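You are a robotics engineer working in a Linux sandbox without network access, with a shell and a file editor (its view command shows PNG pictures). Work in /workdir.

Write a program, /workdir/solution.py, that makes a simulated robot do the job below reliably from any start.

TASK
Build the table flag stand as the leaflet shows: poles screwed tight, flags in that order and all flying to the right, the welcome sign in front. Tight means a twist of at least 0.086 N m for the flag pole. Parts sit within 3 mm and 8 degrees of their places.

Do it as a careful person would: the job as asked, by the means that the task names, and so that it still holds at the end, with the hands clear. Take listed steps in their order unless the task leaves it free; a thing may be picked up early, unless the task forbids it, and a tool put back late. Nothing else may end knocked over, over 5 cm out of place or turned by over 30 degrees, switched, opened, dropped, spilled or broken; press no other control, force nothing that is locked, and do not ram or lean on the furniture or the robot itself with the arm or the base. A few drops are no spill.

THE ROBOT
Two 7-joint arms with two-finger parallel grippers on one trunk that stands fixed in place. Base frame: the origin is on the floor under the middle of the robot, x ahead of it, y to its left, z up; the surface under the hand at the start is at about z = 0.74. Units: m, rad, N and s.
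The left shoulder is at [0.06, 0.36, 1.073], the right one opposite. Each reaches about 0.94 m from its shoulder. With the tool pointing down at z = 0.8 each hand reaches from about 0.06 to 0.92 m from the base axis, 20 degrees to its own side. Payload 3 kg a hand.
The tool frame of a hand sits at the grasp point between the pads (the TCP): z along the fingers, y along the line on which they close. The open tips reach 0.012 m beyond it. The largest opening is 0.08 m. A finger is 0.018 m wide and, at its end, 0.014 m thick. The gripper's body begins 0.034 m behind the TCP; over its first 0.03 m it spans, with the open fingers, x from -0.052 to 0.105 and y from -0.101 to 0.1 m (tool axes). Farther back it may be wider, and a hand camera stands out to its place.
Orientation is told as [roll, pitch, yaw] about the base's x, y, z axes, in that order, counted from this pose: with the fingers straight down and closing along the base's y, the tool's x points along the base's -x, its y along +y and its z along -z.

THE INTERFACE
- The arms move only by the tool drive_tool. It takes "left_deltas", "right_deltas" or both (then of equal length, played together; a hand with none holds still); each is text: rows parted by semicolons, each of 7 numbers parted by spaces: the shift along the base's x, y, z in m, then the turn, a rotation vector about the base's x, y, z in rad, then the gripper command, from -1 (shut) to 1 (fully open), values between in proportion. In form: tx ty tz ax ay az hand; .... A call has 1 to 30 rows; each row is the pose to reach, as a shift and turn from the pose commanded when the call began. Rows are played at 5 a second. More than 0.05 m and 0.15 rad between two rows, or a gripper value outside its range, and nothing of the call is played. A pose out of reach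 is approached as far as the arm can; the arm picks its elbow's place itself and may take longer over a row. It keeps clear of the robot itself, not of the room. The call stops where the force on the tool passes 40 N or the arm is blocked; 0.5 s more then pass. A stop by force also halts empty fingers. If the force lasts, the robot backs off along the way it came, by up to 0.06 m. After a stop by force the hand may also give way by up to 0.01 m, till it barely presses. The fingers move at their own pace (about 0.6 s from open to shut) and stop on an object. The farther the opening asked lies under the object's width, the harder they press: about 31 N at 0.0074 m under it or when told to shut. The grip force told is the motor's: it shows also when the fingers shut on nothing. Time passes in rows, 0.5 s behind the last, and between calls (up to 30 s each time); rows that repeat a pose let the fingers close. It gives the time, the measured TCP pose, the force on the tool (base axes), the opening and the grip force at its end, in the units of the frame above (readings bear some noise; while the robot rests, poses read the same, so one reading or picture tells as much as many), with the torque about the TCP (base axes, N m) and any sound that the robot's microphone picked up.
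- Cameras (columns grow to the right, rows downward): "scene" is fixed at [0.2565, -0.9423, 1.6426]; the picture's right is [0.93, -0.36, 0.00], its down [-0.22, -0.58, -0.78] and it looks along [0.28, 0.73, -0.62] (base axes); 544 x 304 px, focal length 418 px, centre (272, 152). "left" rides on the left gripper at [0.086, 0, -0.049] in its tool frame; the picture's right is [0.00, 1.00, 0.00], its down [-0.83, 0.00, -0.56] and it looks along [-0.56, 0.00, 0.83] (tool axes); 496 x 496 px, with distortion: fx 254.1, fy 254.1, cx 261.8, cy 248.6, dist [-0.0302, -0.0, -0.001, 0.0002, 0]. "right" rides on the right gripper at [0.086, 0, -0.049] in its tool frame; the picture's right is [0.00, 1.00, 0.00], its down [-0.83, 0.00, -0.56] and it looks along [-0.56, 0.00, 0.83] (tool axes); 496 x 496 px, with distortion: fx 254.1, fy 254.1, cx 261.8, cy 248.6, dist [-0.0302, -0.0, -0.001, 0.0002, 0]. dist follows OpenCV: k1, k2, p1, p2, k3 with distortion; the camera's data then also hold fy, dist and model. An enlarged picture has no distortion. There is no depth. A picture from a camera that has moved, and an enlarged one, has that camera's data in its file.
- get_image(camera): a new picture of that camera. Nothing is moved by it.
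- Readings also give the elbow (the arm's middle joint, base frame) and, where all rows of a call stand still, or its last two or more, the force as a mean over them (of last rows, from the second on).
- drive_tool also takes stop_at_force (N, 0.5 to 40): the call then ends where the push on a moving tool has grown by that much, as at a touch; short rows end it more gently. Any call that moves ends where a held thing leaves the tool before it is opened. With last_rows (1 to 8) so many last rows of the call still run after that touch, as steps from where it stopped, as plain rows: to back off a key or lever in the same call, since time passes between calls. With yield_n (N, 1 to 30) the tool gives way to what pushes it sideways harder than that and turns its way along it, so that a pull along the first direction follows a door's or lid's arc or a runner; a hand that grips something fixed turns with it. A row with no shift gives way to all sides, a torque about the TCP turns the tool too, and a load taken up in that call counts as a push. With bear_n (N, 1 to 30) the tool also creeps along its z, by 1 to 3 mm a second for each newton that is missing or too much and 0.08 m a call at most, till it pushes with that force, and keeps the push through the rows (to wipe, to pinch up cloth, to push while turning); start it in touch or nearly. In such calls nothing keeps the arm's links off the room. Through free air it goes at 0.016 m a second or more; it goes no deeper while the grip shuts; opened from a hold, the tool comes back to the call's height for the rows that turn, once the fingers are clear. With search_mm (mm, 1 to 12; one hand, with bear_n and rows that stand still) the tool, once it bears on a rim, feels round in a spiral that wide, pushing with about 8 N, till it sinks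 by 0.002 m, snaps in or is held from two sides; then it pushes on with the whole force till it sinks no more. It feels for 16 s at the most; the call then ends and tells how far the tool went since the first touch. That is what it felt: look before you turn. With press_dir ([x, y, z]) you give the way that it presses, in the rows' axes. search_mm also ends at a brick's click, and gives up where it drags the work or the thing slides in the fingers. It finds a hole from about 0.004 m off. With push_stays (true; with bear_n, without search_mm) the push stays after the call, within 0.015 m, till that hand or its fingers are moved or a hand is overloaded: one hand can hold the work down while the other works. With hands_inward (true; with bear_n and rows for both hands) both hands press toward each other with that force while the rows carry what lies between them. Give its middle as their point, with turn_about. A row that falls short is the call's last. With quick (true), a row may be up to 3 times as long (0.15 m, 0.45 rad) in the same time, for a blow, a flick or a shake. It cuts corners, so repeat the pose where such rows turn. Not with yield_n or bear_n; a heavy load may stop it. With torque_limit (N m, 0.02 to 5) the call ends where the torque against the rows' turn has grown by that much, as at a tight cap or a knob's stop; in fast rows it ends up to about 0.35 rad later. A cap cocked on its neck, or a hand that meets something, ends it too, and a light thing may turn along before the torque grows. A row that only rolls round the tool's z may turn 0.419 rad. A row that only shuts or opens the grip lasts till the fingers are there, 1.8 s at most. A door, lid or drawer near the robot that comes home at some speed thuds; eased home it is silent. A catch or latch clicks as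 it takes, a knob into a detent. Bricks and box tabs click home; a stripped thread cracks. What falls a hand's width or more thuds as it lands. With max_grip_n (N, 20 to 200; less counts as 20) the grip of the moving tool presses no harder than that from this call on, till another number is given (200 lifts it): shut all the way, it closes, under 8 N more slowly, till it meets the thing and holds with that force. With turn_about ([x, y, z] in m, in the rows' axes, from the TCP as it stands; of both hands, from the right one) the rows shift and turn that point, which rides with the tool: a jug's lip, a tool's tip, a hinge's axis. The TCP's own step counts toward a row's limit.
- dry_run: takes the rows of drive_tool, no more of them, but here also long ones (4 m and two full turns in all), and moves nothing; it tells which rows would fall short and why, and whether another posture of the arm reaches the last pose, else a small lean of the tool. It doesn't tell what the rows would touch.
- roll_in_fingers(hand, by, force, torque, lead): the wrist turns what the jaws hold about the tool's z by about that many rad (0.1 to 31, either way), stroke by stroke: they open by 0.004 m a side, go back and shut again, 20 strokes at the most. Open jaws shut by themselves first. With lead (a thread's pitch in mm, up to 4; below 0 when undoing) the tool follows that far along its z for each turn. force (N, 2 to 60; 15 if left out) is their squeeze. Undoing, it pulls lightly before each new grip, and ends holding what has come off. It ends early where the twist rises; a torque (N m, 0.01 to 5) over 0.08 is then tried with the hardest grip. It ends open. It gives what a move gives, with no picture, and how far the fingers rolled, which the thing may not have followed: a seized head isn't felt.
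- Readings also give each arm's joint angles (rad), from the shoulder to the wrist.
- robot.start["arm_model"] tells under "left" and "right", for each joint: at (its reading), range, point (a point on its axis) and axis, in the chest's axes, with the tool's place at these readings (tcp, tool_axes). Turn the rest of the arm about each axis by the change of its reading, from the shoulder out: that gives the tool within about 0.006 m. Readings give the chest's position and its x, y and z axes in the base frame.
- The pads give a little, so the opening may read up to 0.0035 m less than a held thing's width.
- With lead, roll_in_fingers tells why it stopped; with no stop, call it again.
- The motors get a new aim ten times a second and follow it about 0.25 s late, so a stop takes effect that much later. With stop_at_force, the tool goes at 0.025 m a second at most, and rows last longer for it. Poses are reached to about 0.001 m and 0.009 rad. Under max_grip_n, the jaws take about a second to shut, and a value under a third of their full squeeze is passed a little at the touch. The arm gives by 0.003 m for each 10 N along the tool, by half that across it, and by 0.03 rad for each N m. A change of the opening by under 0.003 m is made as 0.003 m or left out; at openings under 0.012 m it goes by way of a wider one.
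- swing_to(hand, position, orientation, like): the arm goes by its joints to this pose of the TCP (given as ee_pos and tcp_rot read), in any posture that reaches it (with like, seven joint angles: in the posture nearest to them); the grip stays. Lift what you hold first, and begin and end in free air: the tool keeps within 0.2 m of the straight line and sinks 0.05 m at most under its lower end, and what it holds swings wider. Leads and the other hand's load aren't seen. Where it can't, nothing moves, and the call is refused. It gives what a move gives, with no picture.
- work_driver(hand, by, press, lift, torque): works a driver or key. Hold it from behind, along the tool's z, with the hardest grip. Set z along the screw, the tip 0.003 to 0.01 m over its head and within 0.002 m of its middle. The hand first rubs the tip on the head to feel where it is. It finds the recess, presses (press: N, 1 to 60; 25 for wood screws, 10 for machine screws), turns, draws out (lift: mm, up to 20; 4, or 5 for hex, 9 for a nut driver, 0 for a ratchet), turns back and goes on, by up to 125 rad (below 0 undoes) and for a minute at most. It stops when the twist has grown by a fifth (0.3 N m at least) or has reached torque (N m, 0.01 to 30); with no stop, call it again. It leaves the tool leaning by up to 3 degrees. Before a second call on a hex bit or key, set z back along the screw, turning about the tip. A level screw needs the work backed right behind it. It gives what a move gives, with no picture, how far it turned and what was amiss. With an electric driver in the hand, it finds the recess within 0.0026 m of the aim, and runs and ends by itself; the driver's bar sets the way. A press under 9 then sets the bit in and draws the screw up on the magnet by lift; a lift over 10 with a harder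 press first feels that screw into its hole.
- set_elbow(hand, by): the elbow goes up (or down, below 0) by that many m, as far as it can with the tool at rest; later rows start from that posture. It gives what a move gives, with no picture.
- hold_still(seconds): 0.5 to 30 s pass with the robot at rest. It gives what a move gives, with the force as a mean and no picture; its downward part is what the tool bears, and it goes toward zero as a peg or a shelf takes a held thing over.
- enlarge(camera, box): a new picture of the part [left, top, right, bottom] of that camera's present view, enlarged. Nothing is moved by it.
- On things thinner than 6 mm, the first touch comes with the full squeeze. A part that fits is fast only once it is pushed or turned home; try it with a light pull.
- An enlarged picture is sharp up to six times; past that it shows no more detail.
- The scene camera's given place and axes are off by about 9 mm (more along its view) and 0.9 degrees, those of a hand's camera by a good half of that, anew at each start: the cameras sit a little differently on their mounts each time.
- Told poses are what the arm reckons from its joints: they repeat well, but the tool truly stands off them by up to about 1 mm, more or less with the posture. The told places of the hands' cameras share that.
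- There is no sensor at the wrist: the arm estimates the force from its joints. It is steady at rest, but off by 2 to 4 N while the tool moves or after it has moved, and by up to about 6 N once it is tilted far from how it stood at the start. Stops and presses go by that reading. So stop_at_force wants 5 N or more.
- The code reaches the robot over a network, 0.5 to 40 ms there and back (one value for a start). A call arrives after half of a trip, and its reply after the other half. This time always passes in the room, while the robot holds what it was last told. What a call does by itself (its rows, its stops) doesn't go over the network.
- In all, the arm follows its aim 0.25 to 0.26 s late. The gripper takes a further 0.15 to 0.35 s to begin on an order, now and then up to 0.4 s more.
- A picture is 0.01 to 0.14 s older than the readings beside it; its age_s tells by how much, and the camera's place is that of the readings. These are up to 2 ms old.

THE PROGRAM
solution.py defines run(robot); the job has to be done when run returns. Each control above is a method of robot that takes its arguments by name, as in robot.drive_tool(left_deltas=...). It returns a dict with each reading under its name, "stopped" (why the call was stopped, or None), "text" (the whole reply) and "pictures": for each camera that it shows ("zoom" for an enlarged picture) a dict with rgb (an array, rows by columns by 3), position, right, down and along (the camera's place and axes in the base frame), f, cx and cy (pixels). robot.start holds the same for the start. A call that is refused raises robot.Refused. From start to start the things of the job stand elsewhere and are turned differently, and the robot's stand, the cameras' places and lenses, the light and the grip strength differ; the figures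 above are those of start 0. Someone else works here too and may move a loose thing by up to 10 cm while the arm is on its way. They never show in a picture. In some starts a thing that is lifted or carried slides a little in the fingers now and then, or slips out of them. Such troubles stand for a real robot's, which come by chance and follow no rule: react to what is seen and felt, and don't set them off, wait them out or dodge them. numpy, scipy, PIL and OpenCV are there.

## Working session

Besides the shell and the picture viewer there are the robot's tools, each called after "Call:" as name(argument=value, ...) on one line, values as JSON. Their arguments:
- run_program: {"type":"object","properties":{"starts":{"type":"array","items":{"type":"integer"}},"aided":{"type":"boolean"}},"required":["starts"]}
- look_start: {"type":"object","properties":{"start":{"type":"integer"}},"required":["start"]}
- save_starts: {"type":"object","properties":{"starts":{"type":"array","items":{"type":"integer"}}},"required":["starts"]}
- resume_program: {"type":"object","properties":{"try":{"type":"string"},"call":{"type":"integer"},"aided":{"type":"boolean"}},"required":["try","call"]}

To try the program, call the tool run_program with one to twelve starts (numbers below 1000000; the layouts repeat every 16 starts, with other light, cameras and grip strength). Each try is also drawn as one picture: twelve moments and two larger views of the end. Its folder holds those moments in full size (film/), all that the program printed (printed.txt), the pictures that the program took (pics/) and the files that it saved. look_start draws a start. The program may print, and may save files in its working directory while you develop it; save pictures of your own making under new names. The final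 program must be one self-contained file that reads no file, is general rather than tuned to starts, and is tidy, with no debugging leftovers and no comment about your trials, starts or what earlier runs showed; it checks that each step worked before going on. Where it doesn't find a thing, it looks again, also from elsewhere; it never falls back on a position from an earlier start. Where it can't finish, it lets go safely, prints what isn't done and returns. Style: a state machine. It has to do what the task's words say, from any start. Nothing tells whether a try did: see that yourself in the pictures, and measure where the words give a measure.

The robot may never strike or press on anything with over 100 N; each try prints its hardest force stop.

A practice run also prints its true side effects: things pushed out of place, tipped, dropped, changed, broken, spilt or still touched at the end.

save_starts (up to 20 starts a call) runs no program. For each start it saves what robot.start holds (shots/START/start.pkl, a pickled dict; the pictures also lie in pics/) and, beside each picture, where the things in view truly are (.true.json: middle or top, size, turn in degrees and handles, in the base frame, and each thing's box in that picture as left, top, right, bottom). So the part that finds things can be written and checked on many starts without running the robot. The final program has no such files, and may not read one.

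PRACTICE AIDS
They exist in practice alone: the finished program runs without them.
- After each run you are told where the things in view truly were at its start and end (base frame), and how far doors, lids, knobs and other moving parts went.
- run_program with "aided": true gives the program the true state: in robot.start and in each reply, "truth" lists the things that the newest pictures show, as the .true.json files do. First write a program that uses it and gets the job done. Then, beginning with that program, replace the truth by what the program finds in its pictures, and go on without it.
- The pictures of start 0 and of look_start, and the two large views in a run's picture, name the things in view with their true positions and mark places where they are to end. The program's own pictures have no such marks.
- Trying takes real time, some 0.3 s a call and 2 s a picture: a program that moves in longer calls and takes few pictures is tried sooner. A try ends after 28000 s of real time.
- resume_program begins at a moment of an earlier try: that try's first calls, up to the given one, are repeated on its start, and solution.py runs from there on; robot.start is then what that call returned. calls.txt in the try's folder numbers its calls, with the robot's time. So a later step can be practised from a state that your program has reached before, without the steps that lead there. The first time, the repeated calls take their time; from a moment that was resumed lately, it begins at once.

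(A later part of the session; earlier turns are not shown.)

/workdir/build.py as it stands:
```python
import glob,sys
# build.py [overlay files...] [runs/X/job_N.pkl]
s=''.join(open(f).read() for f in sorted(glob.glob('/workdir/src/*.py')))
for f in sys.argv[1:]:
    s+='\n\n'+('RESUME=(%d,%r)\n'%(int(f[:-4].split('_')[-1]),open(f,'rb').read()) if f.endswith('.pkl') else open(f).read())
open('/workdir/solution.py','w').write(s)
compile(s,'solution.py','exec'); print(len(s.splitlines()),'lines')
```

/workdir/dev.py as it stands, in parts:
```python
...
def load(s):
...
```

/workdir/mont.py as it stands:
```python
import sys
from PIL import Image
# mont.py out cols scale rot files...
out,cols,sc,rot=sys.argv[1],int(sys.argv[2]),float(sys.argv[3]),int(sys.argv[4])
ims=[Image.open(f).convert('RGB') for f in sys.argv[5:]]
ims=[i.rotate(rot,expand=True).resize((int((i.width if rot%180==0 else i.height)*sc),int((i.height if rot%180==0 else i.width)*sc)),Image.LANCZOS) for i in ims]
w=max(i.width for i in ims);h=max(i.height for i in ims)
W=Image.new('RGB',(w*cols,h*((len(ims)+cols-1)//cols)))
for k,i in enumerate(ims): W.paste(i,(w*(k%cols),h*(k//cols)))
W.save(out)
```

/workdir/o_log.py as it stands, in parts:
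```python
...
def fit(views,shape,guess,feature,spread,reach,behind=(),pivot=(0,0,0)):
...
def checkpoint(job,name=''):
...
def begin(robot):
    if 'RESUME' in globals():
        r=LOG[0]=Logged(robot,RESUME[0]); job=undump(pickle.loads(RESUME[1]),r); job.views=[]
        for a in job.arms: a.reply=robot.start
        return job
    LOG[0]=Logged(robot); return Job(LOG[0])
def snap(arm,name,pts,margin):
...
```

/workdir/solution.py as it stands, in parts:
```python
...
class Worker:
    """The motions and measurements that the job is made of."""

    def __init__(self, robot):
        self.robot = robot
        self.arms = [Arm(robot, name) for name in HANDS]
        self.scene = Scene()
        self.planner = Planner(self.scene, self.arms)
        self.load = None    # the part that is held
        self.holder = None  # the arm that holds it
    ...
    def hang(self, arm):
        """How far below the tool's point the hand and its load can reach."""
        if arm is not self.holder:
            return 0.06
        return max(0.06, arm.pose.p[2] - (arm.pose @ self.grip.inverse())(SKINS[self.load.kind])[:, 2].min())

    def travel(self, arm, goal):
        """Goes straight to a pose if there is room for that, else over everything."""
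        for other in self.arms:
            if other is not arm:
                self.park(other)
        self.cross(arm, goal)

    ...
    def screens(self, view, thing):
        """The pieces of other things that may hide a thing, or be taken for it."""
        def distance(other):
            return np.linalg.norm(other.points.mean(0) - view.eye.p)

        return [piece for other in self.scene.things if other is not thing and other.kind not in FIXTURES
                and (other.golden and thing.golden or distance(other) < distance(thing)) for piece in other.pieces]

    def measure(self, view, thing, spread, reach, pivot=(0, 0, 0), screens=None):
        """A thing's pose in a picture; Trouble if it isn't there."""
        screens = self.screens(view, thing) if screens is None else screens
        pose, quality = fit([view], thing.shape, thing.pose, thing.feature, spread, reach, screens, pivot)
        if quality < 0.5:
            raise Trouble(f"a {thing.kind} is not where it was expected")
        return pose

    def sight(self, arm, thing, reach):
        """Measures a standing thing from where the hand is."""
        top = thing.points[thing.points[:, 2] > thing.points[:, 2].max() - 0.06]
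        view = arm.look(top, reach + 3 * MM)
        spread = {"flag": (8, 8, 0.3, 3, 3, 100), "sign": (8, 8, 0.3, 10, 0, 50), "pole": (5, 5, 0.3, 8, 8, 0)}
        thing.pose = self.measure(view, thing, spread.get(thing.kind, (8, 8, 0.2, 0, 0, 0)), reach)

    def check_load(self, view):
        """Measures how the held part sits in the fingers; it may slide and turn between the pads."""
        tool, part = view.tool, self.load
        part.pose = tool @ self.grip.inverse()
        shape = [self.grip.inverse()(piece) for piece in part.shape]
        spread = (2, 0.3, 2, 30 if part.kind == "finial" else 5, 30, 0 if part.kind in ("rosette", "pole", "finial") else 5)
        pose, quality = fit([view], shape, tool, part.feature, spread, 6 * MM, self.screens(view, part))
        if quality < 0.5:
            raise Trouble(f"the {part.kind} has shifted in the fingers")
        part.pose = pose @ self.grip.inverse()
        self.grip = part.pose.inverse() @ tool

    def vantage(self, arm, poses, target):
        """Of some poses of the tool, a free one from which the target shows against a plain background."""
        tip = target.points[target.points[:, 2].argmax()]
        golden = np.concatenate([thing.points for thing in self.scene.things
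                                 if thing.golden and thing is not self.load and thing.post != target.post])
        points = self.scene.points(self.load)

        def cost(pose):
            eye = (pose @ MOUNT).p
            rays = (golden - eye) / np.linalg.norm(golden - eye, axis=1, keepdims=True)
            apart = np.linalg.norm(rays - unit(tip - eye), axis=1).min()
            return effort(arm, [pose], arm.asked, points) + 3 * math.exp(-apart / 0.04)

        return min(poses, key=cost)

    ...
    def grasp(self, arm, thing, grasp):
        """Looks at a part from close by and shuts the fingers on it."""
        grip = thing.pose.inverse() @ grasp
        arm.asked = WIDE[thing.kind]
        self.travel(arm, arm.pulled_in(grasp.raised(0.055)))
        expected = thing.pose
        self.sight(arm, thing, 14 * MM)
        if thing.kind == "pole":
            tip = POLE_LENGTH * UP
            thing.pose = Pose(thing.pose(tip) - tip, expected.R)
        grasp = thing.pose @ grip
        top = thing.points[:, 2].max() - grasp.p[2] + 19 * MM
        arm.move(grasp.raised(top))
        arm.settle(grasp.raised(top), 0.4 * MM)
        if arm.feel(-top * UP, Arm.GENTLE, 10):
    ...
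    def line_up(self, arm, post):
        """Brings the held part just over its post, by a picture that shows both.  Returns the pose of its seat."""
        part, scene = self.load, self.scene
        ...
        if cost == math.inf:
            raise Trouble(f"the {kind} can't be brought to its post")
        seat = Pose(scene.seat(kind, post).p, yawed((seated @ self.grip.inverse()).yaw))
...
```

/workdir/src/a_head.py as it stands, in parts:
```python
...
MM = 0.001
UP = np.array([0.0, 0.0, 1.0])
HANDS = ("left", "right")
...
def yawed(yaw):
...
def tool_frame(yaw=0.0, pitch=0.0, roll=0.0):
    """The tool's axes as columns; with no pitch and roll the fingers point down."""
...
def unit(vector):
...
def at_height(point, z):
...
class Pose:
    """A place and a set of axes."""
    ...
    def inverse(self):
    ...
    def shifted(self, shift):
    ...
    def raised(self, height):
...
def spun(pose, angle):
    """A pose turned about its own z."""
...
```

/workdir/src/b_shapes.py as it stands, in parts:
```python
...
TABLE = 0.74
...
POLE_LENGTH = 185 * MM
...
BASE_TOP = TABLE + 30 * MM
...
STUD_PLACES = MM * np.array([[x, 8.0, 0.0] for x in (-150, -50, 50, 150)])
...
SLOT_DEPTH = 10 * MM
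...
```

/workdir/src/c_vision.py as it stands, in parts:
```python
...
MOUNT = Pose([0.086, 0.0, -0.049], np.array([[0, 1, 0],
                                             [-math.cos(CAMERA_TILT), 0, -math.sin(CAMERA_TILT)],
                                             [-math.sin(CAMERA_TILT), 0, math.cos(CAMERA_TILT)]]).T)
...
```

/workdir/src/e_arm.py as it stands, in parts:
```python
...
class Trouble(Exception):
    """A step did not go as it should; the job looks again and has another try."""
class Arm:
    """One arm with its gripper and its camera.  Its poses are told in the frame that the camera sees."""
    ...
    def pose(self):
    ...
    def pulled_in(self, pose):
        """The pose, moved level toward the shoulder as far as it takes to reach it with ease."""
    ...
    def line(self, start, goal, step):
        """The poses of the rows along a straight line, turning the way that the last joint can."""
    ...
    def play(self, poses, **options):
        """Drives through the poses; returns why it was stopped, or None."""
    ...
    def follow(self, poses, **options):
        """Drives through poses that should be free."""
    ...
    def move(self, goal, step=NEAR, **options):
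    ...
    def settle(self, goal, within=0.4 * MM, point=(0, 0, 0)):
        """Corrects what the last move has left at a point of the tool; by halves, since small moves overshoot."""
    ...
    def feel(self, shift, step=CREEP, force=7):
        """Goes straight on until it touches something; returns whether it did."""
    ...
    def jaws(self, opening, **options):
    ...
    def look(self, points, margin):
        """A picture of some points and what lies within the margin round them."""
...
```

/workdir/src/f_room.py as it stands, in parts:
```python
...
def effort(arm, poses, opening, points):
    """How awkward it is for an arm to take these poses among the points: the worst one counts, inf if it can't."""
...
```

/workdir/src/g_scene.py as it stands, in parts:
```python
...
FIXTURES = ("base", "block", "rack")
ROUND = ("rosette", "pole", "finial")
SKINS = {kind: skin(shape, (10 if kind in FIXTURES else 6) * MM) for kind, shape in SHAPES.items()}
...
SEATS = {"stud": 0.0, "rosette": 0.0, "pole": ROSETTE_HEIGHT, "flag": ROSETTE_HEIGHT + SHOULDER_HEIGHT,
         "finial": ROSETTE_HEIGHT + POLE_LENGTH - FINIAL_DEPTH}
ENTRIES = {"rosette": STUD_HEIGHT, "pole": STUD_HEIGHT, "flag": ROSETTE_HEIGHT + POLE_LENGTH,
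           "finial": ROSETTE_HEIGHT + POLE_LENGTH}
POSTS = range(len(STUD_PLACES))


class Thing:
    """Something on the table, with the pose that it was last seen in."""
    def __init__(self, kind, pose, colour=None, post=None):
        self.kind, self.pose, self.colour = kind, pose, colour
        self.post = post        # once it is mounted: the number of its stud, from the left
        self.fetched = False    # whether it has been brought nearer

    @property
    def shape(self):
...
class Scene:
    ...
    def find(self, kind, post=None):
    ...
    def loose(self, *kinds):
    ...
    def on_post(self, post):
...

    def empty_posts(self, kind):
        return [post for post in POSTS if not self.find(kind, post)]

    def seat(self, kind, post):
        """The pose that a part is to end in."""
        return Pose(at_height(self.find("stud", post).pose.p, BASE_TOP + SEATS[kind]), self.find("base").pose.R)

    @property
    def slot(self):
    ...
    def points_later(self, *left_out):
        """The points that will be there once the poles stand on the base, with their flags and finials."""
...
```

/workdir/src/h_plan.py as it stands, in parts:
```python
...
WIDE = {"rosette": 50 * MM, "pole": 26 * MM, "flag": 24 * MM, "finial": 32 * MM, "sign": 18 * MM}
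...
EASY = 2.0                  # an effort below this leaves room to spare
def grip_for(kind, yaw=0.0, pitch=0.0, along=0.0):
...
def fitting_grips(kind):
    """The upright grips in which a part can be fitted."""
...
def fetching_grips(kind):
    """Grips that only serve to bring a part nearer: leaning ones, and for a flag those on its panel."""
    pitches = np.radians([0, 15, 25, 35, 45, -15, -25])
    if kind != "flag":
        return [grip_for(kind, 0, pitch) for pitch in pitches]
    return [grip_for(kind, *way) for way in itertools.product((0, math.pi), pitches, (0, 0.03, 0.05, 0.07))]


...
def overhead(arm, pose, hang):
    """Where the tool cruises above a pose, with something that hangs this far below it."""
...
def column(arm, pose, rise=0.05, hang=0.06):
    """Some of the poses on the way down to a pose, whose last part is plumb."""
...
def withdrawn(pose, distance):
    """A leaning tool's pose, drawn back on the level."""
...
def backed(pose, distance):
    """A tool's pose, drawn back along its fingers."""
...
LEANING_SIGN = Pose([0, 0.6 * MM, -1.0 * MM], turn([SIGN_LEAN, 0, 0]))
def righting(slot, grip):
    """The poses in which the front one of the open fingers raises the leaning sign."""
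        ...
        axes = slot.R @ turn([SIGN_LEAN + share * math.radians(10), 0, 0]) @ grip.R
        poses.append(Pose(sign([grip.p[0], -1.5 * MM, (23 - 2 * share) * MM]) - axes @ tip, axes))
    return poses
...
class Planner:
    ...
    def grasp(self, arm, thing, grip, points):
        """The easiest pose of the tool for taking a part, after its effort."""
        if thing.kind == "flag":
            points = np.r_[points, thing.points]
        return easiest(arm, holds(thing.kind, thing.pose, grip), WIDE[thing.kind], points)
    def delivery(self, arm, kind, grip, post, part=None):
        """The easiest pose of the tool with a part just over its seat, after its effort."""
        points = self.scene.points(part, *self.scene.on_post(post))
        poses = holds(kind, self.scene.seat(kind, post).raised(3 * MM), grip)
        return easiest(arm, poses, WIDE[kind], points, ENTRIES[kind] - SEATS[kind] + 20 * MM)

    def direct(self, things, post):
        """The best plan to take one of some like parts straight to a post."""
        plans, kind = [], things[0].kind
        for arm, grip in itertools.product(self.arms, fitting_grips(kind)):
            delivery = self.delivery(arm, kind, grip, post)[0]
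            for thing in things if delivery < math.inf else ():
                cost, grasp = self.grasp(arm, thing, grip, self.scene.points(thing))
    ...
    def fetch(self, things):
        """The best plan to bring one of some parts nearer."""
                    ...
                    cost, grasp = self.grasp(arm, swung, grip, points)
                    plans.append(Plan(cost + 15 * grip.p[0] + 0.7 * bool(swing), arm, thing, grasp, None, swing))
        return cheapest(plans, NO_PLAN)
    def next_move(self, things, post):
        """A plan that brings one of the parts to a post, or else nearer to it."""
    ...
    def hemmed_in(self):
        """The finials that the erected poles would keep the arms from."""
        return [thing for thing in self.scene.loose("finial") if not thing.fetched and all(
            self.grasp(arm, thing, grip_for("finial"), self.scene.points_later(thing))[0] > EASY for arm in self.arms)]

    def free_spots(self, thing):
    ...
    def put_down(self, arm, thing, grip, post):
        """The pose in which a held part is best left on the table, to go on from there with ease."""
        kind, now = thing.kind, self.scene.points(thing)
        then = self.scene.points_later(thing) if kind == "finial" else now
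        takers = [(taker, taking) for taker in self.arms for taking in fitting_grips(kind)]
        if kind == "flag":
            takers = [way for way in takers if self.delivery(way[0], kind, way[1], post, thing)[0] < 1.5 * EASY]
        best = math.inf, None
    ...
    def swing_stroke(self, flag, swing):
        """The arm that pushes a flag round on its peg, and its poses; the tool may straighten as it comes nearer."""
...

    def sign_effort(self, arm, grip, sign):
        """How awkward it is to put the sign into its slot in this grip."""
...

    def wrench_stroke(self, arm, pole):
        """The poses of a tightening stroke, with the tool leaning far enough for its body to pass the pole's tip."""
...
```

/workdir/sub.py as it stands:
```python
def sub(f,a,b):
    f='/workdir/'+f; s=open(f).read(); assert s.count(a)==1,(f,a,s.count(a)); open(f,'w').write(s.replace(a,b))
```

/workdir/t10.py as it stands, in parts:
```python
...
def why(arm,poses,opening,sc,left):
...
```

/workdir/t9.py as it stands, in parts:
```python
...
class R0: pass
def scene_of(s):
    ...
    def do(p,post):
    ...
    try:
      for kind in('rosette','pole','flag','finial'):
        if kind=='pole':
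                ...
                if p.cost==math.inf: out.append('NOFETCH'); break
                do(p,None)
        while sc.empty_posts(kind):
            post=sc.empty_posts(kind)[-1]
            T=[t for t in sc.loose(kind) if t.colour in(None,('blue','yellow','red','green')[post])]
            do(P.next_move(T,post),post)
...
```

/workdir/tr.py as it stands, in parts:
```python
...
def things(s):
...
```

```bash
cd /workdir; cat > ed.py <<'E'
from sub import sub
f='src/h_plan.py'
sub(f,'''    """Grips that only serve to bring a part nearer: leaning ones, and for a flag those on its panel."""
    pitches = np.radians([0, 15, 25, 35, 45, -15, -25])
    if kind != "flag":
        return [grip_for(kind, 0, pitch) for pitch in pitches]
    return [grip_for(kind, *way) for way in itertools.product((0, math.pi), pitches, (0, 0.03, 0.05, 0.07))]
''','''    """Grips that only serve to bring a part nearer: leaning ones, and those off the middle of a flat part."""
    pitches = np.radians([0, 15, 25, 35, 45, -15, -25])
    if kind in ROUND:
        return [grip_for(kind, 0, pitch) for pitch in pitches]
    offsets = (0, 0.03, 0.05, 0.07) if kind == "flag" else (0, 0.02, 0.04, -0.02, -0.04)
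    return [grip_for(kind, *way) for way in itertools.product((0, math.pi), pitches, offsets)]
''')
sub(f,'''        points = self.scene.points(part, *self.scene.on_post(post))
''','''        points = self.scene.points(part, *self.scene.on_post(post))
        if kind == "sign":
            leaning, poses = self.scene.slot @ LEANING_SIGN @ grip, righting(self.scene.slot, grip)
            cost = max(effort(arm, [leaning] + column(arm, backed(leaning, 0.06)), 3 * MM, points),
                       effort(arm, poses[::6] + column(arm, backed(poses[-1], 0.06)), WIDE[kind], points))
            return cost / 3, leaning
''')
s=open(f).read(); a=s.index('    def sign_effort('); b=s.index('    def wrench_stroke('); open(f,'w').write(s[:a]+s[b:])
sub(f,'15 * grip.p[0]','15 * abs(grip.p[0])')
sub(f,'''        if kind == "flag":
            takers''','''        if kind not in ROUND:
            takers''')
sub(f,'''        if thing.kind == "flag":
            points = np.r_''','''        if thing.kind not in ROUND:
            points = np.r_''')
f='src/g_scene.py'
sub(f,'''POSTS = range(len(STUD_PLACES))
''','''POSTS = range(len(STUD_PLACES))
SLOT_POST = len(STUD_PLACES)
''')
sub(f,'''        return [post for post in POSTS if not self.find(kind, post)]''','''        return [post for post in ([SLOT_POST] if kind == "sign" else POSTS) if not self.find(kind, post)]''')
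sub(f,'''        """The pose that a part is to end in."""
''','''        """The pose that a part is to end in."""
        if kind == "sign":
            return self.slot.raised(-SLOT_DEPTH)
''')
sub(f,'the number of its stud, from the left','the number of its stud from the left, or SLOT_POST')
sub('t9.py',"'flag','finial'):","'flag','finial','sign'):")
sub('t9.py',"('blue','yellow','red','green')[post]","('blue','yellow','red','green',None)[post]")
E
python ed.py;  (python t9.py 0 4 6 1 2 3 5 > v/o1.txt & python t9.py 8 10 9 12 13 14 15 > v/o2.txt; wait); cat v/o1.txt v/o2.txt | sed 's/ .*fin0/ fin0/'
```

```text
0 fin0L0.3 FAIL no arm can bring a sign to its post 30s
4 fin0L0.3 sig4L1.8 30s
6 fin0L1.2 [sig R1.0 t15 x0 >0.41,-0.00] sig4R1.4 15s
1 fin0L0.3 sig4R1.7 16s
2 fin0L0.2 sig4R1.4 28s
3 fin0L0.2 [sig R1.6 t25 x20 >0.41,-0.00] FAIL no arm can bring a sign to its post 18s
5 fin0L0.3 [sig L0.9 t15 x0 >0.38,-0.00] sig4R1.4 22s
8 fin0L0.3 [sig R1.2 t25 x0 >0.41,-0.00] sig4R1.4 26s
10 fin0L0.2 [sig R0.4 t0 x0 >0.59,-0.00] sig4L1.5 41s
9 fin0L0.2 sig4R1.6 29s
12 fin0L0.4 sig4L1.5 38s
13 fin0L0.5 sig4R2.8 24s
14 fin0L1.8 sig4R1.4 27s
15 fin0L0.2 [sig R1.6 t25 x20 >0.41,-0.00] FAIL no arm can bring a sign to its post 26s
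```

```bash
cd /workdir; cat > t14.py <<'E'
from t10 import *
r=R0(); r.start={}; L,R=arms=[Arm(r,h) for h in HANDS]
for s in (0,3,15):
    sc=scene_of(s); P=Planner(sc,arms)
    for k in('rosette','pole','flag','finial'):
        for i,t in enumerate(sc.loose(k)): t.post=i; t.pose=sc.seat(k,i)
    sg=sc.find('sign'); print(s,sg.pose.p,[[P.delivery(a,'sign',g,4,sg)[0] for g in fitting_grips('sign')] for a in arms])
    if s==0:
        for pitch in (-15,-25,-35,-45):
            for al in (0.02,0.04,0.052):
                g=grip_for('sign',0,math.radians(-pitch),al); print(pitch,al,why(R,column(R,sg.pose@grip_for('sign',math.pi,math.radians(pitch),al))[:3],0.018,sc,[sg]))
    else:
        p=P.fetch([sg]); g=sg.pose.inverse()@p.grasp; q=P.put_down(p.arm,sg,g,4); sg.pose=q; print(q.p,q.yaw)
        for a in arms:
            for g in fitting_grips('sign'): print(why(a,column(a,q@g),0.018,sc,[sg]))
E
python t14.py
```

```text
0 [ 0.72 -0.1   0.75] [[np.float64(0.9725411242072587), inf], [inf, inf]]
-15 0.02 sl112 tw0.3 Lfinial3 -35 | sl115 tw0.3 Lfinial3 -13 | sl118 tw0.3 Bflag3 0
-15 0.04 sl120 tw0.3 Lfinial3 -21 | sl124 tw0.3 Lfinial3 -4 | sl126 tw0.3 Bflag3 0
-15 0.052 sl125 tw0.3 Lfinial3 -11 | sl128 tw0.3 Bflag3 0 | sl131 tw0.3 Bflag3 0
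-25 0.02 sl122 tw0.3 Lflag3 -20 | sl126 tw0.3 Lflag3 -6 | sl129 tw0.3 Bflag3 0
-25 0.04 sl129 tw0.3 Lflag3 -8 | sl133 tw0.3 Bflag3 0 | sl137 tw0.3 Bflag3 0
-25 0.052 sl133 tw0.3 Lflag3 -8 | sl138 tw0.3 Bflag3 0 | sl141 tw0.3 Bflag3 0
-35 0.02 sl128 tw0.3 Lflag3 -13 | sl133 tw0.3 Bflag3 0 | sl137 tw0.3 Bflag3 0
-35 0.04 sl135 tw0.3 Lflag3 -12 | sl140 tw0.3 Bflag3 0 | sl144 tw0.3 Bflag3 0
-35 0.052 sl139 tw0.3 Lflag3 -9 | sl144 tw0.3 Bflag3 0 | sl148 tw0.3 Bflag3 0
-45 0.02 sl131 tw0.3 Lflag3 -17 | sl137 tw0.3 Bflag3 0 | sl142 tw0.3 Bflag3 0
-45 0.04 sl138 tw0.3 BbaseNone -7 | sl143 tw0.3 Bflag3 0 | sl148 tw0.3 Bflag3 0
-45 0.052 sl141 tw0.3 BbaseNone -7 | sl147 tw0.3 Bflag3 0 | sl152 tw0.3 Bflag3 0
3 [ 0.66 -0.21  0.75] [[np.float64(0.9727791241573699), inf], [inf, np.float64(0.9723231291681537)]]
[ 0.41 -0.    0.74] -1.5707963267948968
sl288 tw0.0 FbaseNone 28 | sl293 tw0.0 FbaseNone 53 | sl296 tw0.0 Bfinial2 54 | sl298 tw0.0 Bfinial2 53 | sl293 tw0.0 Bfinial2 54 | sl280 tw0.0 Bfinial2 71
sl288 tw-3.1 FbaseNone 28 | sl293 tw-3.1 FbaseNone 53 | sl296 tw-3.1 Bfinial2 54 | sl298 tw-3.1 Bfinial2 53 | sl293 tw-3.1 Bfinial2 54 | sl280 tw-3.1 Bfinial2 71
sl288 tw3.1 FbaseNone 28 | sl293 tw3.1 FbaseNone 53 | sl296 tw3.1 Bfinial2 54 | sl298 tw3.1 Bfinial2 53 | sl293 tw3.1 Bfinial2 54 | sl280 tw3.1 Bfinial2 71
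sl288 tw-0.0 FbaseNone 28 | sl293 tw-0.0 FbaseNone 53 | sl296 tw-0.0 Bfinial2 54 | sl298 tw-0.0 Bfinial2 53 | sl293 tw-0.0 Bfinial2 54 | sl280 tw-0.0 Bfinial2 71
15 [ 0.65 -0.31  0.75] [[np.float64(0.9723175771029514), inf], [inf, np.float64(0.9727988256396376)]]
[ 0.41 -0.    0.74] -1.5707963267948968
sl288 tw0.0 FbaseNone 28 | sl293 tw0.0 FbaseNone 53 | sl296 tw0.0 Bfinial1 54 | sl298 tw0.0 Bfinial1 53 | sl293 tw0.0 Bfinial1 54 | sl280 tw0.0 Bfinial1 71
sl288 tw-3.1 FbaseNone 28 | sl293 tw-3.1 FbaseNone 53 | sl296 tw-3.1 Bfinial1 54 | sl298 tw-3.1 Bfinial1 53 | sl293 tw-3.1 Bfinial1 54 | sl280 tw-3.1 Bfinial1 71
sl288 tw3.1 FbaseNone 28 | sl293 tw3.1 FbaseNone 53 | sl296 tw3.1 Bfinial1 54 | sl298 tw3.1 Bfinial1 53 | sl293 tw3.1 Bfinial1 54 | sl280 tw3.1 Bfinial1 71
sl288 tw-0.0 FbaseNone 28 | sl293 tw-0.0 FbaseNone 53 | sl296 tw-0.0 Bfinial1 54 | sl298 tw-0.0 Bfinial1 53 | sl293 tw-0.0 Bfinial1 54 | sl280 tw-0.0 Bfinial1 71
```

```bash
cd /workdir; cat > ed.py <<'E'
from sub import sub
f='src/h_plan.py'
sub(f,'''    offsets = (0, 0.03, 0.05, 0.07) if kind == "flag" else (0, 0.02, 0.04, -0.02, -0.04)
    return [grip_for(kind, *way) for way in itertools.product((0, math.pi), pitches, offsets)]
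''','''    offsets, rise = ((0, 0.03, 0.05, 0.07), 0.0) if kind == "flag" else ((0, 0.02, 0.04, -0.02, -0.04), 4 * MM)
    return [grip_for(kind, *way).raised(rise) for way in itertools.product((0, math.pi), pitches, offsets)]
''')
sub(f,'''        """The finials that the erected poles would keep the arms from."""
        return [thing for thing in self.scene.loose("finial") if not thing.fetched and all(
            self.grasp(arm, thing, grip_for("finial"), self.scene.points_later(thing))[0] > EASY for arm in self.arms)]
''','''        """The parts that the erected poles and their flags would keep the arms from."""
        def blocked(thing):
            grips = fitting_grips("finial") if thing.kind == "finial" else fetching_grips("sign")
            points = self.scene.points_later(thing)
            return all(self.grasp(arm, thing, grip, points)[0] > EASY for arm in self.arms for grip in grips)

        return [thing for thing in self.scene.loose("finial", "sign") if not thing.fetched and blocked(thing)]
''')
sub(f,'''if kind == "finial" else now''','''if kind in ("finial", "sign") else now''')
sub('t9.py',"do(p,None)","do(p,4)")
E
python ed.py; cat >> t14.py <<'E'
        print([(P.grasp(a,sg,g,sc.points(sg))[0],P.delivery(a,'sign',g,4)[0]) for a in arms for g in fitting_grips('sign')],P.direct([sg],4).cost)
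E
python t14.py | grep '^\[('; python t9.py 0
```

```text
[(np.float64(0.4149216776905487), inf), (inf, inf), (inf, inf), (np.float64(0.4149216776905487), inf)] inf
[(np.float64(0.4149216776905487), inf), (inf, inf), (inf, inf), (np.float64(0.4149216776905487), inf)] inf
0 ros3R1.3 ros2L1.5 [ros L1.5 t25 x0 >0.41,-0.00] ros1R1.3 [ros L1.5 t25 x0 >0.41,-0.00] ros0L1.3 [fin R0.2 t0 x0 >0.41,-0.00] [fin L0.6 t0 x0 >0.47,-0.06] [fin L0.6 t15 x0 >0.41,0.09] [sig R1.9 t0 x0 >0.47,-0.00] pol3L0.3 pol2L0.3 pol1L0.3 pol0L0.0 gre3R0.7 [red R1.6 t0 x50 >0.41,-0.12] red2R1.0 swingR-50 [yel R1.6 t0 x70 >0.41,-0.12] yel1R1.0 swingR-35 [blu R2.0 t15 x70 >0.41,-0.12] blu0R1.5 fin3R0.2 fin2L0.5 fin1R0.8 fin0L0.6 FAIL no arm can bring a sign to its post 42s
```

```bash
cd /workdir; cat > ed.py <<'E'
from sub import sub
sub('src/h_plan.py','delivery = self.delivery(arm, kind, grip, post)[0]\n            for thing','delivery = self.delivery(arm, kind, grip, post, things[0] if len(things) == 1 else None)[0]\n            for thing')
sub('src/h_plan.py','(23 - 2 * share) * MM]','grip.p[2] - (12 + 2 * share) * MM]')
sub('src/g_scene.py','''        self.fetched = False    # whether it has been brought nearer
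''','''        self.fetched = False    # whether it has been brought nearer
        self.done = False       # whether it has been found to sit as it should
''')
E
python ed.py
cat > src/j_work.py <<'E'


# ------------------------------------------------------------------ skills

class Worker:
    """The motions and measurements that the job is made of."""

    def __init__(self, robot):
        self.robot = robot
        self.arms = [Arm(robot, name) for name in HANDS]
        self.scene = Scene()
        self.planner = Planner(self.scene, self.arms)
        self.load = None    # the part that is held
        self.holder = None  # the arm that holds it
        self.grip = None

    @property
    def load_pose(self):
        return self.holder.pose @ self.grip.inverse()

    # -------- getting about

    def hang(self, arm):
        """How far below the tool's point the hand and its load can reach."""
        if arm is not self.holder:
            return 0.06
        return max(0.06, arm.pose.p[2] - self.load_pose(SKINS[self.load.kind])[:, 2].min())

    def travel(self, arm, goal):
        """Goes to a pose, with the other arm out of the way."""
        for other in self.arms:
            if other is not arm:
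                self.park(other)
        self.cross(arm, goal)

    def cross(self, arm, goal):
        """Goes straight to a pose if there is room for that, else over everything."""
        start, hang = arm.pose, self.hang(arm)
        poses = arm.line(start, goal, Arm.NEAR)
        if arm is self.holder or not self.scene.things or effort(arm, poses, arm.asked, self.scene.points()) > EASY:
            first, last = overhead(arm, start, hang), overhead(arm, goal, hang)
            poses = (arm.line(start, first, 0.025) + [first] + arm.line(first, last, Arm.TRAVEL) + [last]
                     + arm.line(last, goal, 0.025))
        arm.follow(poses + [goal])

    def park(self, arm):
        parking = Pose([0.30, 0.40 * arm.side, 1.18], tool_frame())
        if np.linalg.norm(arm.pose.p - parking.p) > 0.01:
            self.cross(arm, parking)

    # -------- measuring

    def screens(self, view, thing):
        """The pieces of other things that may hide a thing, or be taken for it."""
        def distance(other):
            return np.linalg.norm(other.points.mean(0) - view.eye.p)

        return [piece for other in self.scene.things if other is not thing and other.kind not in FIXTURES
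                and (other.golden and thing.golden or distance(other) < distance(thing)) for piece in other.pieces]

    def measure(self, view, thing, spread, reach, screens=None, turns=(0.0,), pivot=(0, 0, 0)):
        """A thing's pose in a picture, tried from several turns; Trouble if it isn't there."""
        screens = self.screens(view, thing) if screens is None else screens
        fits = [fit([view], thing.shape, spun(thing.pose, angle), thing.feature, spread, reach, screens, pivot) for angle in turns]
        pose, quality = max(fits, key=lambda found: found[1])
        if quality < 0.5:
            raise Trouble(f"a {thing.kind} is not where it was expected")
        return pose

    def sight(self, arm, thing, reach):
        """Measures a standing thing from where the hand is."""
        points = thing.points
        view = arm.look(points[points[:, 2] > points[:, 2].max() - 0.06], reach + (3 if thing.kind in ROUND else 12) * MM)
        spread = {"flag": (8, 8, 0.3, 3, 3, 100), "sign": (8, 8, 0.3, 10, 0, 50), "pole": (5, 5, 0.3, 8, 8, 0)}
        turns = (0.0, -0.15, 0.15) if thing.kind == "flag" else (0.0,)
        thing.pose = self.measure(view, thing, spread.get(thing.kind, (8, 8, 0.2, 0, 0, 0)), reach, turns=turns)

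    def sight_post(self, view, target):
        """Measures where a post stands, by its flag if it has one and then by its topmost part."""
        scene, post = self.scene, target.post
        flag = scene.find("flag", post)
        screens = [piece for other in scene.things if other.post != post and other.golden or other is self.load
                   for piece in other.pieces]
        if flag:
            found = self.measure(view, flag, (6, 6, 0.2, 0, 0, 60), 8 * MM, screens)
            scene.shift_post(post, found.p - flag.pose.p)
            flag.pose = found
            screens += flag.pieces
        tip = POLE_LENGTH * UP if target.kind == "pole" else np.zeros(3)
        lean = 3 if target.kind == "pole" else 0
        found = self.measure(view, target, (6, 6, 0.05, lean, lean, 0), (2 if flag else 8) * MM, screens, pivot=tip)
        scene.shift_post(post, found(tip) - target.pose(tip))

    def check_load(self, views):
        """Measures how the held part sits in the fingers; it may slide and turn between the pads."""
        tool, part = views[0].tool, self.load
        part.pose = tool @ self.grip.inverse()
        shape = [self.grip.inverse()(piece) for piece in part.shape]
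        spread = (2, 0.3, 2, 30 if part.kind == "finial" else 5, 30, 0 if part.kind in ROUND else 5)
        pose, quality = fit(views, shape, tool, part.feature, spread, 6 * MM, self.screens(views[0], part))
        if quality < 0.5:
            raise Trouble(f"the {part.kind} has shifted in the fingers")
        part.pose = pose @ self.grip.inverse()
        self.grip = part.pose.inverse() @ tool

    def look_at_load(self):
        return self.holder.look(self.load_pose(SKINS[self.load.kind]), 8 * MM)

    def vantage(self, arm, poses, target):
        """Of some poses of the tool, a free one from which the target shows against a plain background."""
        tip = target.points[target.points[:, 2].argmax()]
        golden = np.concatenate([thing.points for thing in self.scene.things
                                 if thing.golden and thing is not self.load and thing.post != target.post])
        points = self.scene.points(self.load)

        def cost(pose):
            eye = (pose @ MOUNT).p
            rays = (golden - eye) / np.linalg.norm(golden - eye, axis=1, keepdims=True)
            apart = np.linalg.norm(rays - unit(tip - eye), axis=1).min()
            return effort(arm, [pose], arm.asked, points) + 3 * math.exp(-apart / 0.04)

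        return min(poses, key=cost)

    # -------- taking and leaving

    def come_down(self, arm, goal, height):
        """Comes to a pose from straight above, ready to stop at a touch."""
        arm.move(goal.raised(height))
        for force in (9, 12):
            if not arm.feel(goal.p - arm.pose.p, Arm.GENTLE, force):
                return arm.settle(goal, 0.6 * MM)
        raise Trouble("the fingers met something on their way down")

    def grasp(self, arm, thing, grasp):
        """Looks at a part from close by and shuts the fingers on it."""
        grip, expected = thing.pose.inverse() @ grasp, thing.pose
        arm.asked = WIDE[thing.kind]
        self.travel(arm, arm.pulled_in(grasp.raised(0.055)))
        self.sight(arm, thing, 14 * MM)
        if thing.kind == "pole":
            tip = POLE_LENGTH * UP
            thing.pose = Pose(thing.pose(tip) - tip, expected.R)
        grasp = Pose(thing.pose.p, yawed(thing.pose.yaw)) @ grip
        self.come_down(arm, grasp, thing.points[:, 2].max() - grasp.p[2] + 20 * MM)
        arm.jaws(0.0)

    def take(self, arm, thing, grasp):
        self.grasp(arm, thing, grasp)
        self.load, self.holder, self.grip = thing, arm, thing.pose.inverse() @ arm.pose
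        arm.move(arm.pose.raised({"flag": 0.05, "pole": 0.04, "sign": 0.02}.get(thing.kind, 0.03)), 8 * MM)
        self.check_load([self.look_at_load()])

    def let_go(self, post=None):
        """Opens the fingers, leaving the part on the table or on a post."""
        self.load.pose, self.load.post = self.load_pose, post
        self.holder.jaws(WIDE[self.load.kind])
        self.load = self.holder = self.grip = None

    def lower(self, level, step):
        """Lowers the held part until its foot is at a level, or rests on something.  Returns what is missing."""
        for force in (8, 11):
            way = self.load_pose.p[2] - level
            if way > 0.8 * MM:
                self.holder.feel(-way * UP, step, force)
        return self.load_pose.p[2] - level

    def put_down(self, post):
        """Stands the held part on the table, where it can be taken again for its post."""
        arm, part = self.holder, self.load
        pose = self.planner.put_down(arm, part, self.grip, post)
        self.travel(arm, pose.raised(0.03) @ self.grip)
        self.check_load([self.look_at_load()])
        arm.move(pose.raised(5 * MM) @ self.grip, 8 * MM)
        self.lower(TABLE + 0.2 * MM, Arm.CREEP)
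        self.let_go()
        part.pose, part.fetched = Pose(at_height(part.pose.p, TABLE), yawed(part.pose.yaw)), True
        arm.move(arm.pose.raised(0.055), 10 * MM)
        self.sight(arm, part, 8 * MM)

    def swing(self, flag, angle):
        """Pushes a flag round on its peg, until its panel is within reach."""
        goal = flag.pose.yaw + angle
        arm, poses = self.planner.swing_stroke(flag, angle)
        arm.asked = 0.0
        self.travel(arm, arm.pulled_in(poses[0].raised(0.055)))
        expected = flag.pose
        self.sight(arm, flag, 14 * MM)
        mend = Pose(flag.pose.p, yawed(flag.pose.yaw)) @ expected.inverse()
        poses = [Pose(mend(pose.p), pose.R) for pose in poses]
        self.come_down(arm, poses[0], 18 * MM)
        arm.follow(poses, stop_at_force=14)
        flag.pose = Pose(flag.pose.p, yawed(goal))
        off = 4 * MM * flag.pose.R[:, 1]
        arm.follow([arm.pose.shifted(off)] + arm.line(arm.pose.shifted(off), arm.pose.shifted(off + 0.055 * UP), Arm.NEAR))
        self.sight(arm, flag, 8 * MM)

    # -------- fitting

    def line_up(self, post):
        """Brings the held part just over its post, by a picture that shows both.  Returns the pose of its seat."""
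        arm, part, scene = self.holder, self.load, self.scene
        kind = part.kind
        cost, seated = self.planner.delivery(arm, kind, self.grip, post, part)
        if cost == math.inf:
            raise Trouble(f"the {kind} can't be brought to its post")
        axes = yawed((seated @ self.grip.inverse()).yaw)
        entry = ENTRIES[kind] - SEATS[kind]
        target = scene.find({"rosette": "stud", "pole": "rosette"}.get(kind, "pole"), post)
        over = Pose(scene.seat(kind, post).p, axes).raised(entry + 20 * MM) @ self.grip
        self.travel(arm, self.vantage(arm, [over @ Pose([0, y, 0]) for y in (-0.03, -0.02, 0.02, 0.03)], target))

        part.pose = self.load_pose
        own = SKINS[kind]
        foot = part.pose(own[(own[:, 2] < 0.06) & (np.linalg.norm(own[:, :2], axis=1) < 0.02)])
        top = target.points[target.points[:, 2] > target.points[:, 2].max() - 0.025]
        view = arm.look(np.r_[foot, top], 9 * MM)
        self.check_load([view, self.look_at_load()] if kind in ("pole", "flag") else [view])
        self.sight_post(view, target)
        seat = Pose(scene.seat(kind, post).p, axes)
        if kind == "pole":
            over = view.tool.shifted(seat.raised(entry).p - part.pose.p)
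        else:
            over = seat.raised(entry) @ self.grip
        high, low = over.raised(15 * MM), over.raised(2 * MM)
        arm.follow(arm.line(arm.pose, high, Arm.NEAR) + arm.line(high, low, 7 * MM))
        arm.settle(low, point=self.grip.inverse().p)
        return seat

    def thread_on(self, post):
        """Gets the held part's hole onto its post.  Returns the pose of its seat."""
        arm, kind = self.holder, self.load.kind
        inside = BASE_TOP + ENTRIES[kind] - 4 * MM
        for attempt in range(3):
            seat = self.line_up(post)
            arm.feel(-8 * MM * UP)
            if self.load_pose.p[2] > inside:
                arm.play([arm.pose] * 6, bear_n=5, **({"search_mm": 3} if attempt else {}))
            if self.load_pose.p[2] < inside:
                return seat
            arm.move(arm.pose.raised(20 * MM))
        raise Trouble(f"the {kind} does not go onto its post")

    def slide_on(self, post):
        """Slides the held rosette or flag down its post."""
        arm, part = self.holder, self.load
        seat = self.thread_on(post)
        if self.lower(seat.p[2] + 0.5 * MM, Arm.GENTLE) > 4 * MM:
            raise Trouble(f"the {part.kind} sticks on its post")
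        self.let_go(post)
        part.pose = seat
        arm.move(arm.pose.raised(0.05), 10 * MM)

    def press_on(self, post):
        """Pushes the held finial home."""
        arm, part = self.holder, self.load
        seat = self.thread_on(post)
        arm.play([arm.pose] * 10, bear_n=22)
        self.let_go(post)
        part.pose = seat
        arm.move(arm.pose.raised(0.05), 10 * MM)

    def screw_on(self, post):
        """Sets the held pole onto its stud and spins it down by its tip."""
        arm, part = self.holder, self.load
        seat = self.thread_on(post)
        self.load = self.holder = self.grip = None
        part.post, part.pose = post, seat
        self.spin(arm)

    def spin(self, arm):
        for _ in range(3):
            arm.reply = self.robot.roll_in_fingers(hand=arm.name, by=31, force=30, torque=0.1, lead=1.0)
            if arm.reply["stopped"]:
                break
        arm.asked = WIDE["pole"]
        arm.follow([arm.pose] * 3 + arm.line(arm.pose, arm.pose.raised(0.05), 10 * MM))

    def wrench(self, arm, pole):
        """Tightens a pole by its thick shaft, where the fingers have twice the lever, until they slip."""
        stroke = self.planner.wrench_stroke(arm, pole)
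        arm.asked = 30 * MM
        outside = withdrawn(stroke[0], 0.06)
        self.travel(arm, outside)
        view = arm.look(pole.points, 8 * MM)
        self.measure(view, pole, (3, 3, 3, 3, 3, 0), 6 * MM, [])
        for _ in range(2):
            arm.move(stroke[0], 10 * MM)
            arm.settle(stroke[0], 0.6 * MM)
            arm.jaws(0.0)
            arm.play([Pose(arm.pose.p, pose.R @ stroke[0].R.T @ arm.pose.R) for pose in stroke])
            arm.jaws(30 * MM)
        arm.move(stroke[0], 10 * MM)
        arm.move(outside)
E
python - <<'E'
import sys; sys.path.insert(0,'/workdir')
from sub import sub
sub('src/g_scene.py','''    def empty_posts(''','''    def shift_post(self, post, shift):
        for thing in self.on_post(post):
            thing.pose = thing.pose.shifted(at_height(shift, 0))

    def empty_posts(''')
sub('o_log.py',"        for a in job.arms: a.reply=robot.start\n","        for a in job.arms: a.reply=robot.start\n        for t in job.scene.things: t.__dict__={**Thing('pole',None).__dict__,**t.__dict__}\n")
E
cat > o_x.py <<'E'
def step(job,things,post):
    while True:
        p=job.planner.next_move(things,post); t=p.thing
        print('PLAN',t.colour or t.kind,post,p.arm.name,'%.1f'%p.cost,p.post,p.swing,(t.pose.inverse()@p.grasp).p,'lean %.2f'%p.grasp.lean)
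        if p.swing: job.swing(t,p.swing); checkpoint(job,'swung'); continue
        job.take(p.arm,t,p.grasp)
        if p.post is None: job.put_down(post); checkpoint(job,'put'); continue
        (job.press_on if t.kind=='finial' else job.slide_on)(post); checkpoint(job,'on'); return p
def run(robot):
    global VERB
    job=begin(robot); sc=job.scene; L,R=job.arms
    sc.clutter=CLUTTER
    for post,c in ((1,'yellow'),(0,'blue')):
        step(job,[t for t in sc.loose('flag') if t.colour==c],post)
    VERB=True
    p=step(job,sc.loose('finial'),3)
    snap(p.arm,'fin',p.thing.points,0.02)
E
python - <<'E'
import pickle,numpy as np
cl,T=pickle.load(open('/workdir/v/scene4.pkl','rb'))
open('/workdir/o_c.py','w').write('CLUTTER=np.array(%r)\n'%np.round(cl,3).tolist())
E
python build.py o_log.py o_c.py o_x.py runs/019_start4/job_323.pkl; tail -3 runs/019_start4/calls.txt
```

```text
1577 lines
321 1009.7 s drive_tool
322 1011.4 s drive_tool
323 1011.4 s enlarge
```

Call:
resume_program(try="019_start4", call=323)

```text
start 4: the program ran to its end; ended at 1177 s after 92 calls; force stops 0; side effects: none; picture: runs/021_start4/film.png
truly, at the start (base frame, m): weighted flag base middle [0.508, 0.063, 0.764], turned -94.0 degrees; rosette middle [0.769, 0.058, 0.744], turned 90.0 degrees; table flag middle [0.82, -0.078, 0.784], turned -94.0 degrees; ball finial middle [0.637, -0.221, 0.755], turned -29.0 degrees; rosette middle [0.64, 0.57, 0.744], turned -47.0 degrees; table flag middle [0.78, -0.075, 0.784], turned -94.0 degrees; ball finial middle [0.581, -0.193, 0.755], turned 134.0 degrees; rosette middle [0.534, 0.409, 0.744], turned 35.0 degrees; table flag middle [0.74, -0.073, 0.784], turned -94.0 degrees; ball finial middle [0.731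, -0.234, 0.755], turned 157.0 degrees; rosette middle [0.386, 0.277, 0.744], turned 59.0 degrees; table flag middle [0.7, -0.07, 0.784], turned -94.0 degrees; ball finial middle [0.451, -0.266, 0.755], turned 25.0 degrees; welcome sign middle [0.655, -0.073, 0.764], turned -94.0 degrees; flag pole middle [0.66, 0.457, 0.839], turned 98.0 degrees; flag pole middle [0.729, 0.466, 0.839], turned 98.0 degrees
truly, at the end (base frame, m): weighted flag base middle [0.508, 0.064, 0.764], turned -94.0 degrees; rosette middle [0.506, -0.086, 0.774], turned 120.0 degrees; table flag middle [0.523, 0.173, 0.921], turned -94.0 degrees; ball finial middle [0.637, -0.221, 0.755], turned -29.0 degrees; rosette middle [0.525, 0.213, 0.774], turned -47.0 degrees; table flag middle [0.516, 0.073, 0.921], turned -95.0 degrees; ball finial middle [0.581, -0.193, 0.755], turned 134.0 degrees; rosette middle [0.519, 0.114, 0.774], turned -25.0 degrees; table flag middle [0.511, -0.026, 0.921], turned -93.0 degrees; ball finial middle [0.731, -0.234, 0.755], turned 157.0 degrees; rosette middle [0.513, 0.013, 0.774], turned 53.0 degrees; table flag middle [0.503, -0.126, 0.921], turned -95.0 degrees; ball finial middle [0.507, -0.087, 0.967], turned 48.0 degrees; welcome sign middle [0.655, -0.073, 0.764], turned -94.0 degrees; flag pole middle [0.506, -0.087, 0.871], turned 21.0 degrees; flag pole middle [0.526, 0.213, 0.871], turned 54.0 degrees
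n row 17 (left hand): the force on the tool changed 
  #389 drive l n1 {'stop_at_force': 11} p[525.6, 212.6, 947.5] F[0.1, 3.5, -0.4] T[0.12, 0.05, 0.26] op10.7 g37  
== checkpoint 391 on
PLAN finial 3 right 0.2 3 0.0 [0.   0.   0.02] lean 0.00
  #392 drive l n22  p[318.0, 384.3, 1165.5] F[-0.9, -1.3, -0.4] T[0.13, -0.04, 0.01] op23.8 g0  
  #393 drive l n4  p[299.4, 399.8, 1180.0] F[1.3, -0.8, -2.2] T[0.07, 0.06, 0.02] op23.8 g0  
  #394 drive r n22  p[420.1, -296.0, 895.5] F[2.3, -1.9, -1.4] T[0.23, 0.1, -0.06] op31.9 g0  
  #395 drive r n8  p[452.2, -268.3, 817.1] F[0.7, -1.9, -1.2] T[0.25, -0.02, 0.03] op31.9 g0  
  fit_396_26 q0.96 d[-1.22  1.64  0.03] r[ 0. -0.  0.]
  #397 drive r n3  p[450.8, -266.1, 790.4] F[-1.9, -1.8, -2.0] T[0.09, -0.28, -0.01] op31.9 g0  
  #398 drive r n7 {'stop_at_force': 9} p[451.1, -266.9, 763.0] F[0.7, -1.1, -1.8] T[0.09, 0.07, 0.03] op31.9 g0  
  #399 drive r n5  p[451.0, -266.9, 763.0] F[0.4, -1.0, -2.0] T[0.09, 0.05, 0.03] op14.8 g37  
  #400 drive r n5  p[450.7, -266.6, 793.1] F[-1.3, -2.0, -2.0] T[0.21, -0.18, -0.01] op14.8 g36  
  fit_401_27 q1.00 d[ 0.01 -0.11 -0.32] r[12.  4. -0.]
  #402 drive r n22  p[536.2, -89.4, 1005.4] F[0.7, -2.4, 0.5] T[0.25, -0.08, 0.03] op14.8 g37  
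  #403 drive r n1  p[536.3, -89.3, 1005.5] F[0.7, -2.3, 0.4] T[0.25, -0.09, 0.02] op14.8 g37  
  fit_404_28 q1.00 d[-0.92 -0.15  1.12] r[-6. -6. -0.]
  fit_404_29 q0.82 d[ 0.19 -0.12 -0.  ] r[0. 0. 4.]
  fit_404_30 q1.00 d[0.05 0.23 0.  ] r[-0. -0.  0.]
  #405 drive r n6  p[505.9, -88.7, 990.3] F[0.3, -1.7, -2.5] T[0.2, 0.09, 0.07] op14.8 g36  
  #406 drive r n2  p[506.1, -88.8, 990.3] F[0.3, -1.8, -2.3] T[0.2, 0.09, 0.08] op14.8 g37  
  #407 drive r n2  p[506.1, -88.7, 989.0] F[-0.7, -1.0, -1.4] T[0.07, -0.11, -0.02] op14.8 g37  
  #408 drive r n2  p[506.4, -87.7, 989.6] F[-1.0, -0.6, -0.8] T[0.05, -0.18, -0.1] op14.8 g37  
  #409 drive r n2  p[506.4, -87.7, 989.6] F[-1.1, -0.5, -0.8] T[0.04, -0.18, -0.09] op14.8 g37  
  #410 drive r n8 {'stop_at_force': 7} p[506.0, -88.0, 982.0] F[1.1, -1.5, -2.9] T[0.13, -0.04, -0.06] op14.8 g37  
  #411 drive r n10 {'bear_n': 22} p[507.2, -87.2, 972.1] F[-3.0, -3.3, 22.0] T[0.18, -0.02, 0.01] op14.8 g37  
  #412 drive r n5  p[507.1, -87.2, 972.4] F[-0.4, -0.8, 1.2] T[0.13, -0.09, 0.01] op31.9 g0  
  #413 drive r n6  p[505.8, -88.4, 1014.3] F[1.3, -1.4, -1.9] T[0.11, 0.04, -0.04] op31.9 g0  
  #414 drive r n2  p[507.2, -86.9, 1022.5] F[0.3, -0.6, -2.1] T[-0.02, -0.14, -0.12] op31.9 g0  
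== checkpoint 414 on
```

```bash
cd /workdir; head -40 runs/021_start4/printed.txt | cut -c1-260; python mont.py v/a.png 7 0.55 0 runs/021_start4/fit_*.jpg runs/021_start4/snap*.jpg
```

```text
PLAN yellow 1 right 1.5 1 0.0 [0.   0.   0.05] lean 0.00
  fit_326_0 q0.74 d[-0.1   3.46  0.04] r[ 0. -0. -7.]
  fit_326_1 q0.33 d[-0.71  3.23 -0.01] r[  0.  -0. -21.]
  fit_326_2 q0.47 d[0.24 3.37 0.01] r[   1.   -0. -120.]
  #328 drive r n7 {'stop_at_force': 9} p[782.9, -36.2, 808.3] F[-0.3, -2.9, -0.7] T[0.13, -0.17, -0.01] op23.8 g0  
  fit_331_3 q0.97 d[-0.06 -0.11  0.7 ] r[ 4. -3.  1.]
  fit_334_4 q0.92 d[0.13 0.02 0.21] r[ -0. -11.  -3.]
  fit_334_5 q1.00 d[-0.1   0.07  0.  ] r[-0. -2. -0.]
  #337 drive r n8 {'stop_at_force': 7} p[519.6, 112.3, 1011.1] F[-0.6, -2.0, 0.7] T[0.19, -0.07, -0.04] op11.0 g37  
  #338 drive r n16 {'stop_at_force': 8} p[519.5, 112.7, 947.2] F[-0.6, 0.2, -0.9] T[-0.1, -0.1, -0.06] op11.0 g37  
== checkpoint 340 on
PLAN blue 0 right 2.0 None -1.0821041362364845 [ 0.02 -0.04  0.05] lean 0.00
  fit_343_6 q1.00 d[-0.23  1.16  0.19] r[  2.   0. -12.]
  fit_343_7 q1.00 d[-0.42  1.13  0.18] r[  2.   0. 138.]
  fit_343_8 q0.68 d[0.02 1.04 0.13] r[   1.    0. -159.]
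  #345 drive r n5 {'stop_at_force': 9} p[832.9, -98.6, 816.9] F[-0.1, -0.1, -0.8] T[0.02, -0.1, -0.07] op0.0 g29  
  #349 drive r n15 {'stop_at_force': 14} p[774.7, -77.9, 817.1] F[0.0, -2.8, -1.5] T[0.21, -0.07, -0.07] op0.0 g29  
  fit_351_9 q1.00 d[ 0.28  0.81 -0.12] r[-1. -0.  9.]
  fit_351_10 q0.40 d[ 0.47  0.9  -0.02] r[ 0.  0. 35.]
  fit_351_11 q0.39 d[ 0.7   0.71 -0.03] r[  0.   0. -37.]
== checkpoint 351 swung
PLAN blue 0 right 1.3 None 0.0 [0.03 0.   0.05] lean 0.26
  fit_353_12 q0.86 d[-0.4  -0.2  -0.02] r[-1.  0.  1.]
  fit_353_13 q0.34 d[-0.15 -0.3   0.  ] r[-0. -0. 25.]
  fit_353_14 q0.45 d[-0.39 -0.09 -0.01] r[  0.   0. -84.]
  #355 drive r n6 {'stop_at_force': 9} p[796.1, -51.2, 807.9] F[-0.5, -3.2, -0.5] T[0.27, -0.21, -0.08] op24.1 g0  
  fit_358_15 q0.84 d[0.33 0.01 0.18] r[ 6. -2. -4.]
  fit_361_16 q0.85 d[ 0.1   0.07 -0.42] r[ 2. -0. -1.]
  #363 drive r n5 {'stop_at_force': 8} p[359.3, -20.4, 792.3] F[0.5, -0.6, 1.9] T[0.01, 0.07, 0.01] op0.9 g37  
  fit_366_17 q0.98 d[ 0.39 -0.48 -0.01] r[-1. -0.  5.]
  fit_366_18 q0.35 d[ 0.65 -0.48  0.01] r[-0. -0. 37.]
  fit_366_19 q0.41 d[ 0.42 -0.66 -0.01] r[ -1.   0. -64.]
== checkpoint 366 put
PLAN blue 0 left 0.6 0 0.0 [-0.    0.    0.05] lean 0.00
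  fit_371_20 q0.99 d[ 0.5  -0.41  0.  ] r[-0.  0.  2.]
  fit_371_21 q0.45 d[ 0.57 -0.33  0.02] r[-0.  0. 15.]
  fit_371_22 q0.45 d[ 0.44 -0.48  0.02] r[ -0.   0. -16.]
  #373 drive l n6 {'stop_at_force': 9} p[379.5, -0.1, 793.0] F[0.9, -1.2, 1.5] T[0.0, -0.02, 0.06] op24.1 g0  
  fit_380_23 q0.83 d[-0.36 -0.14  0.31] r[-6. -4.  1.]
  fit_383_24 q1.00 d[ 1.18 -0.03 -0.71] r[-2. -8. -1.]
```

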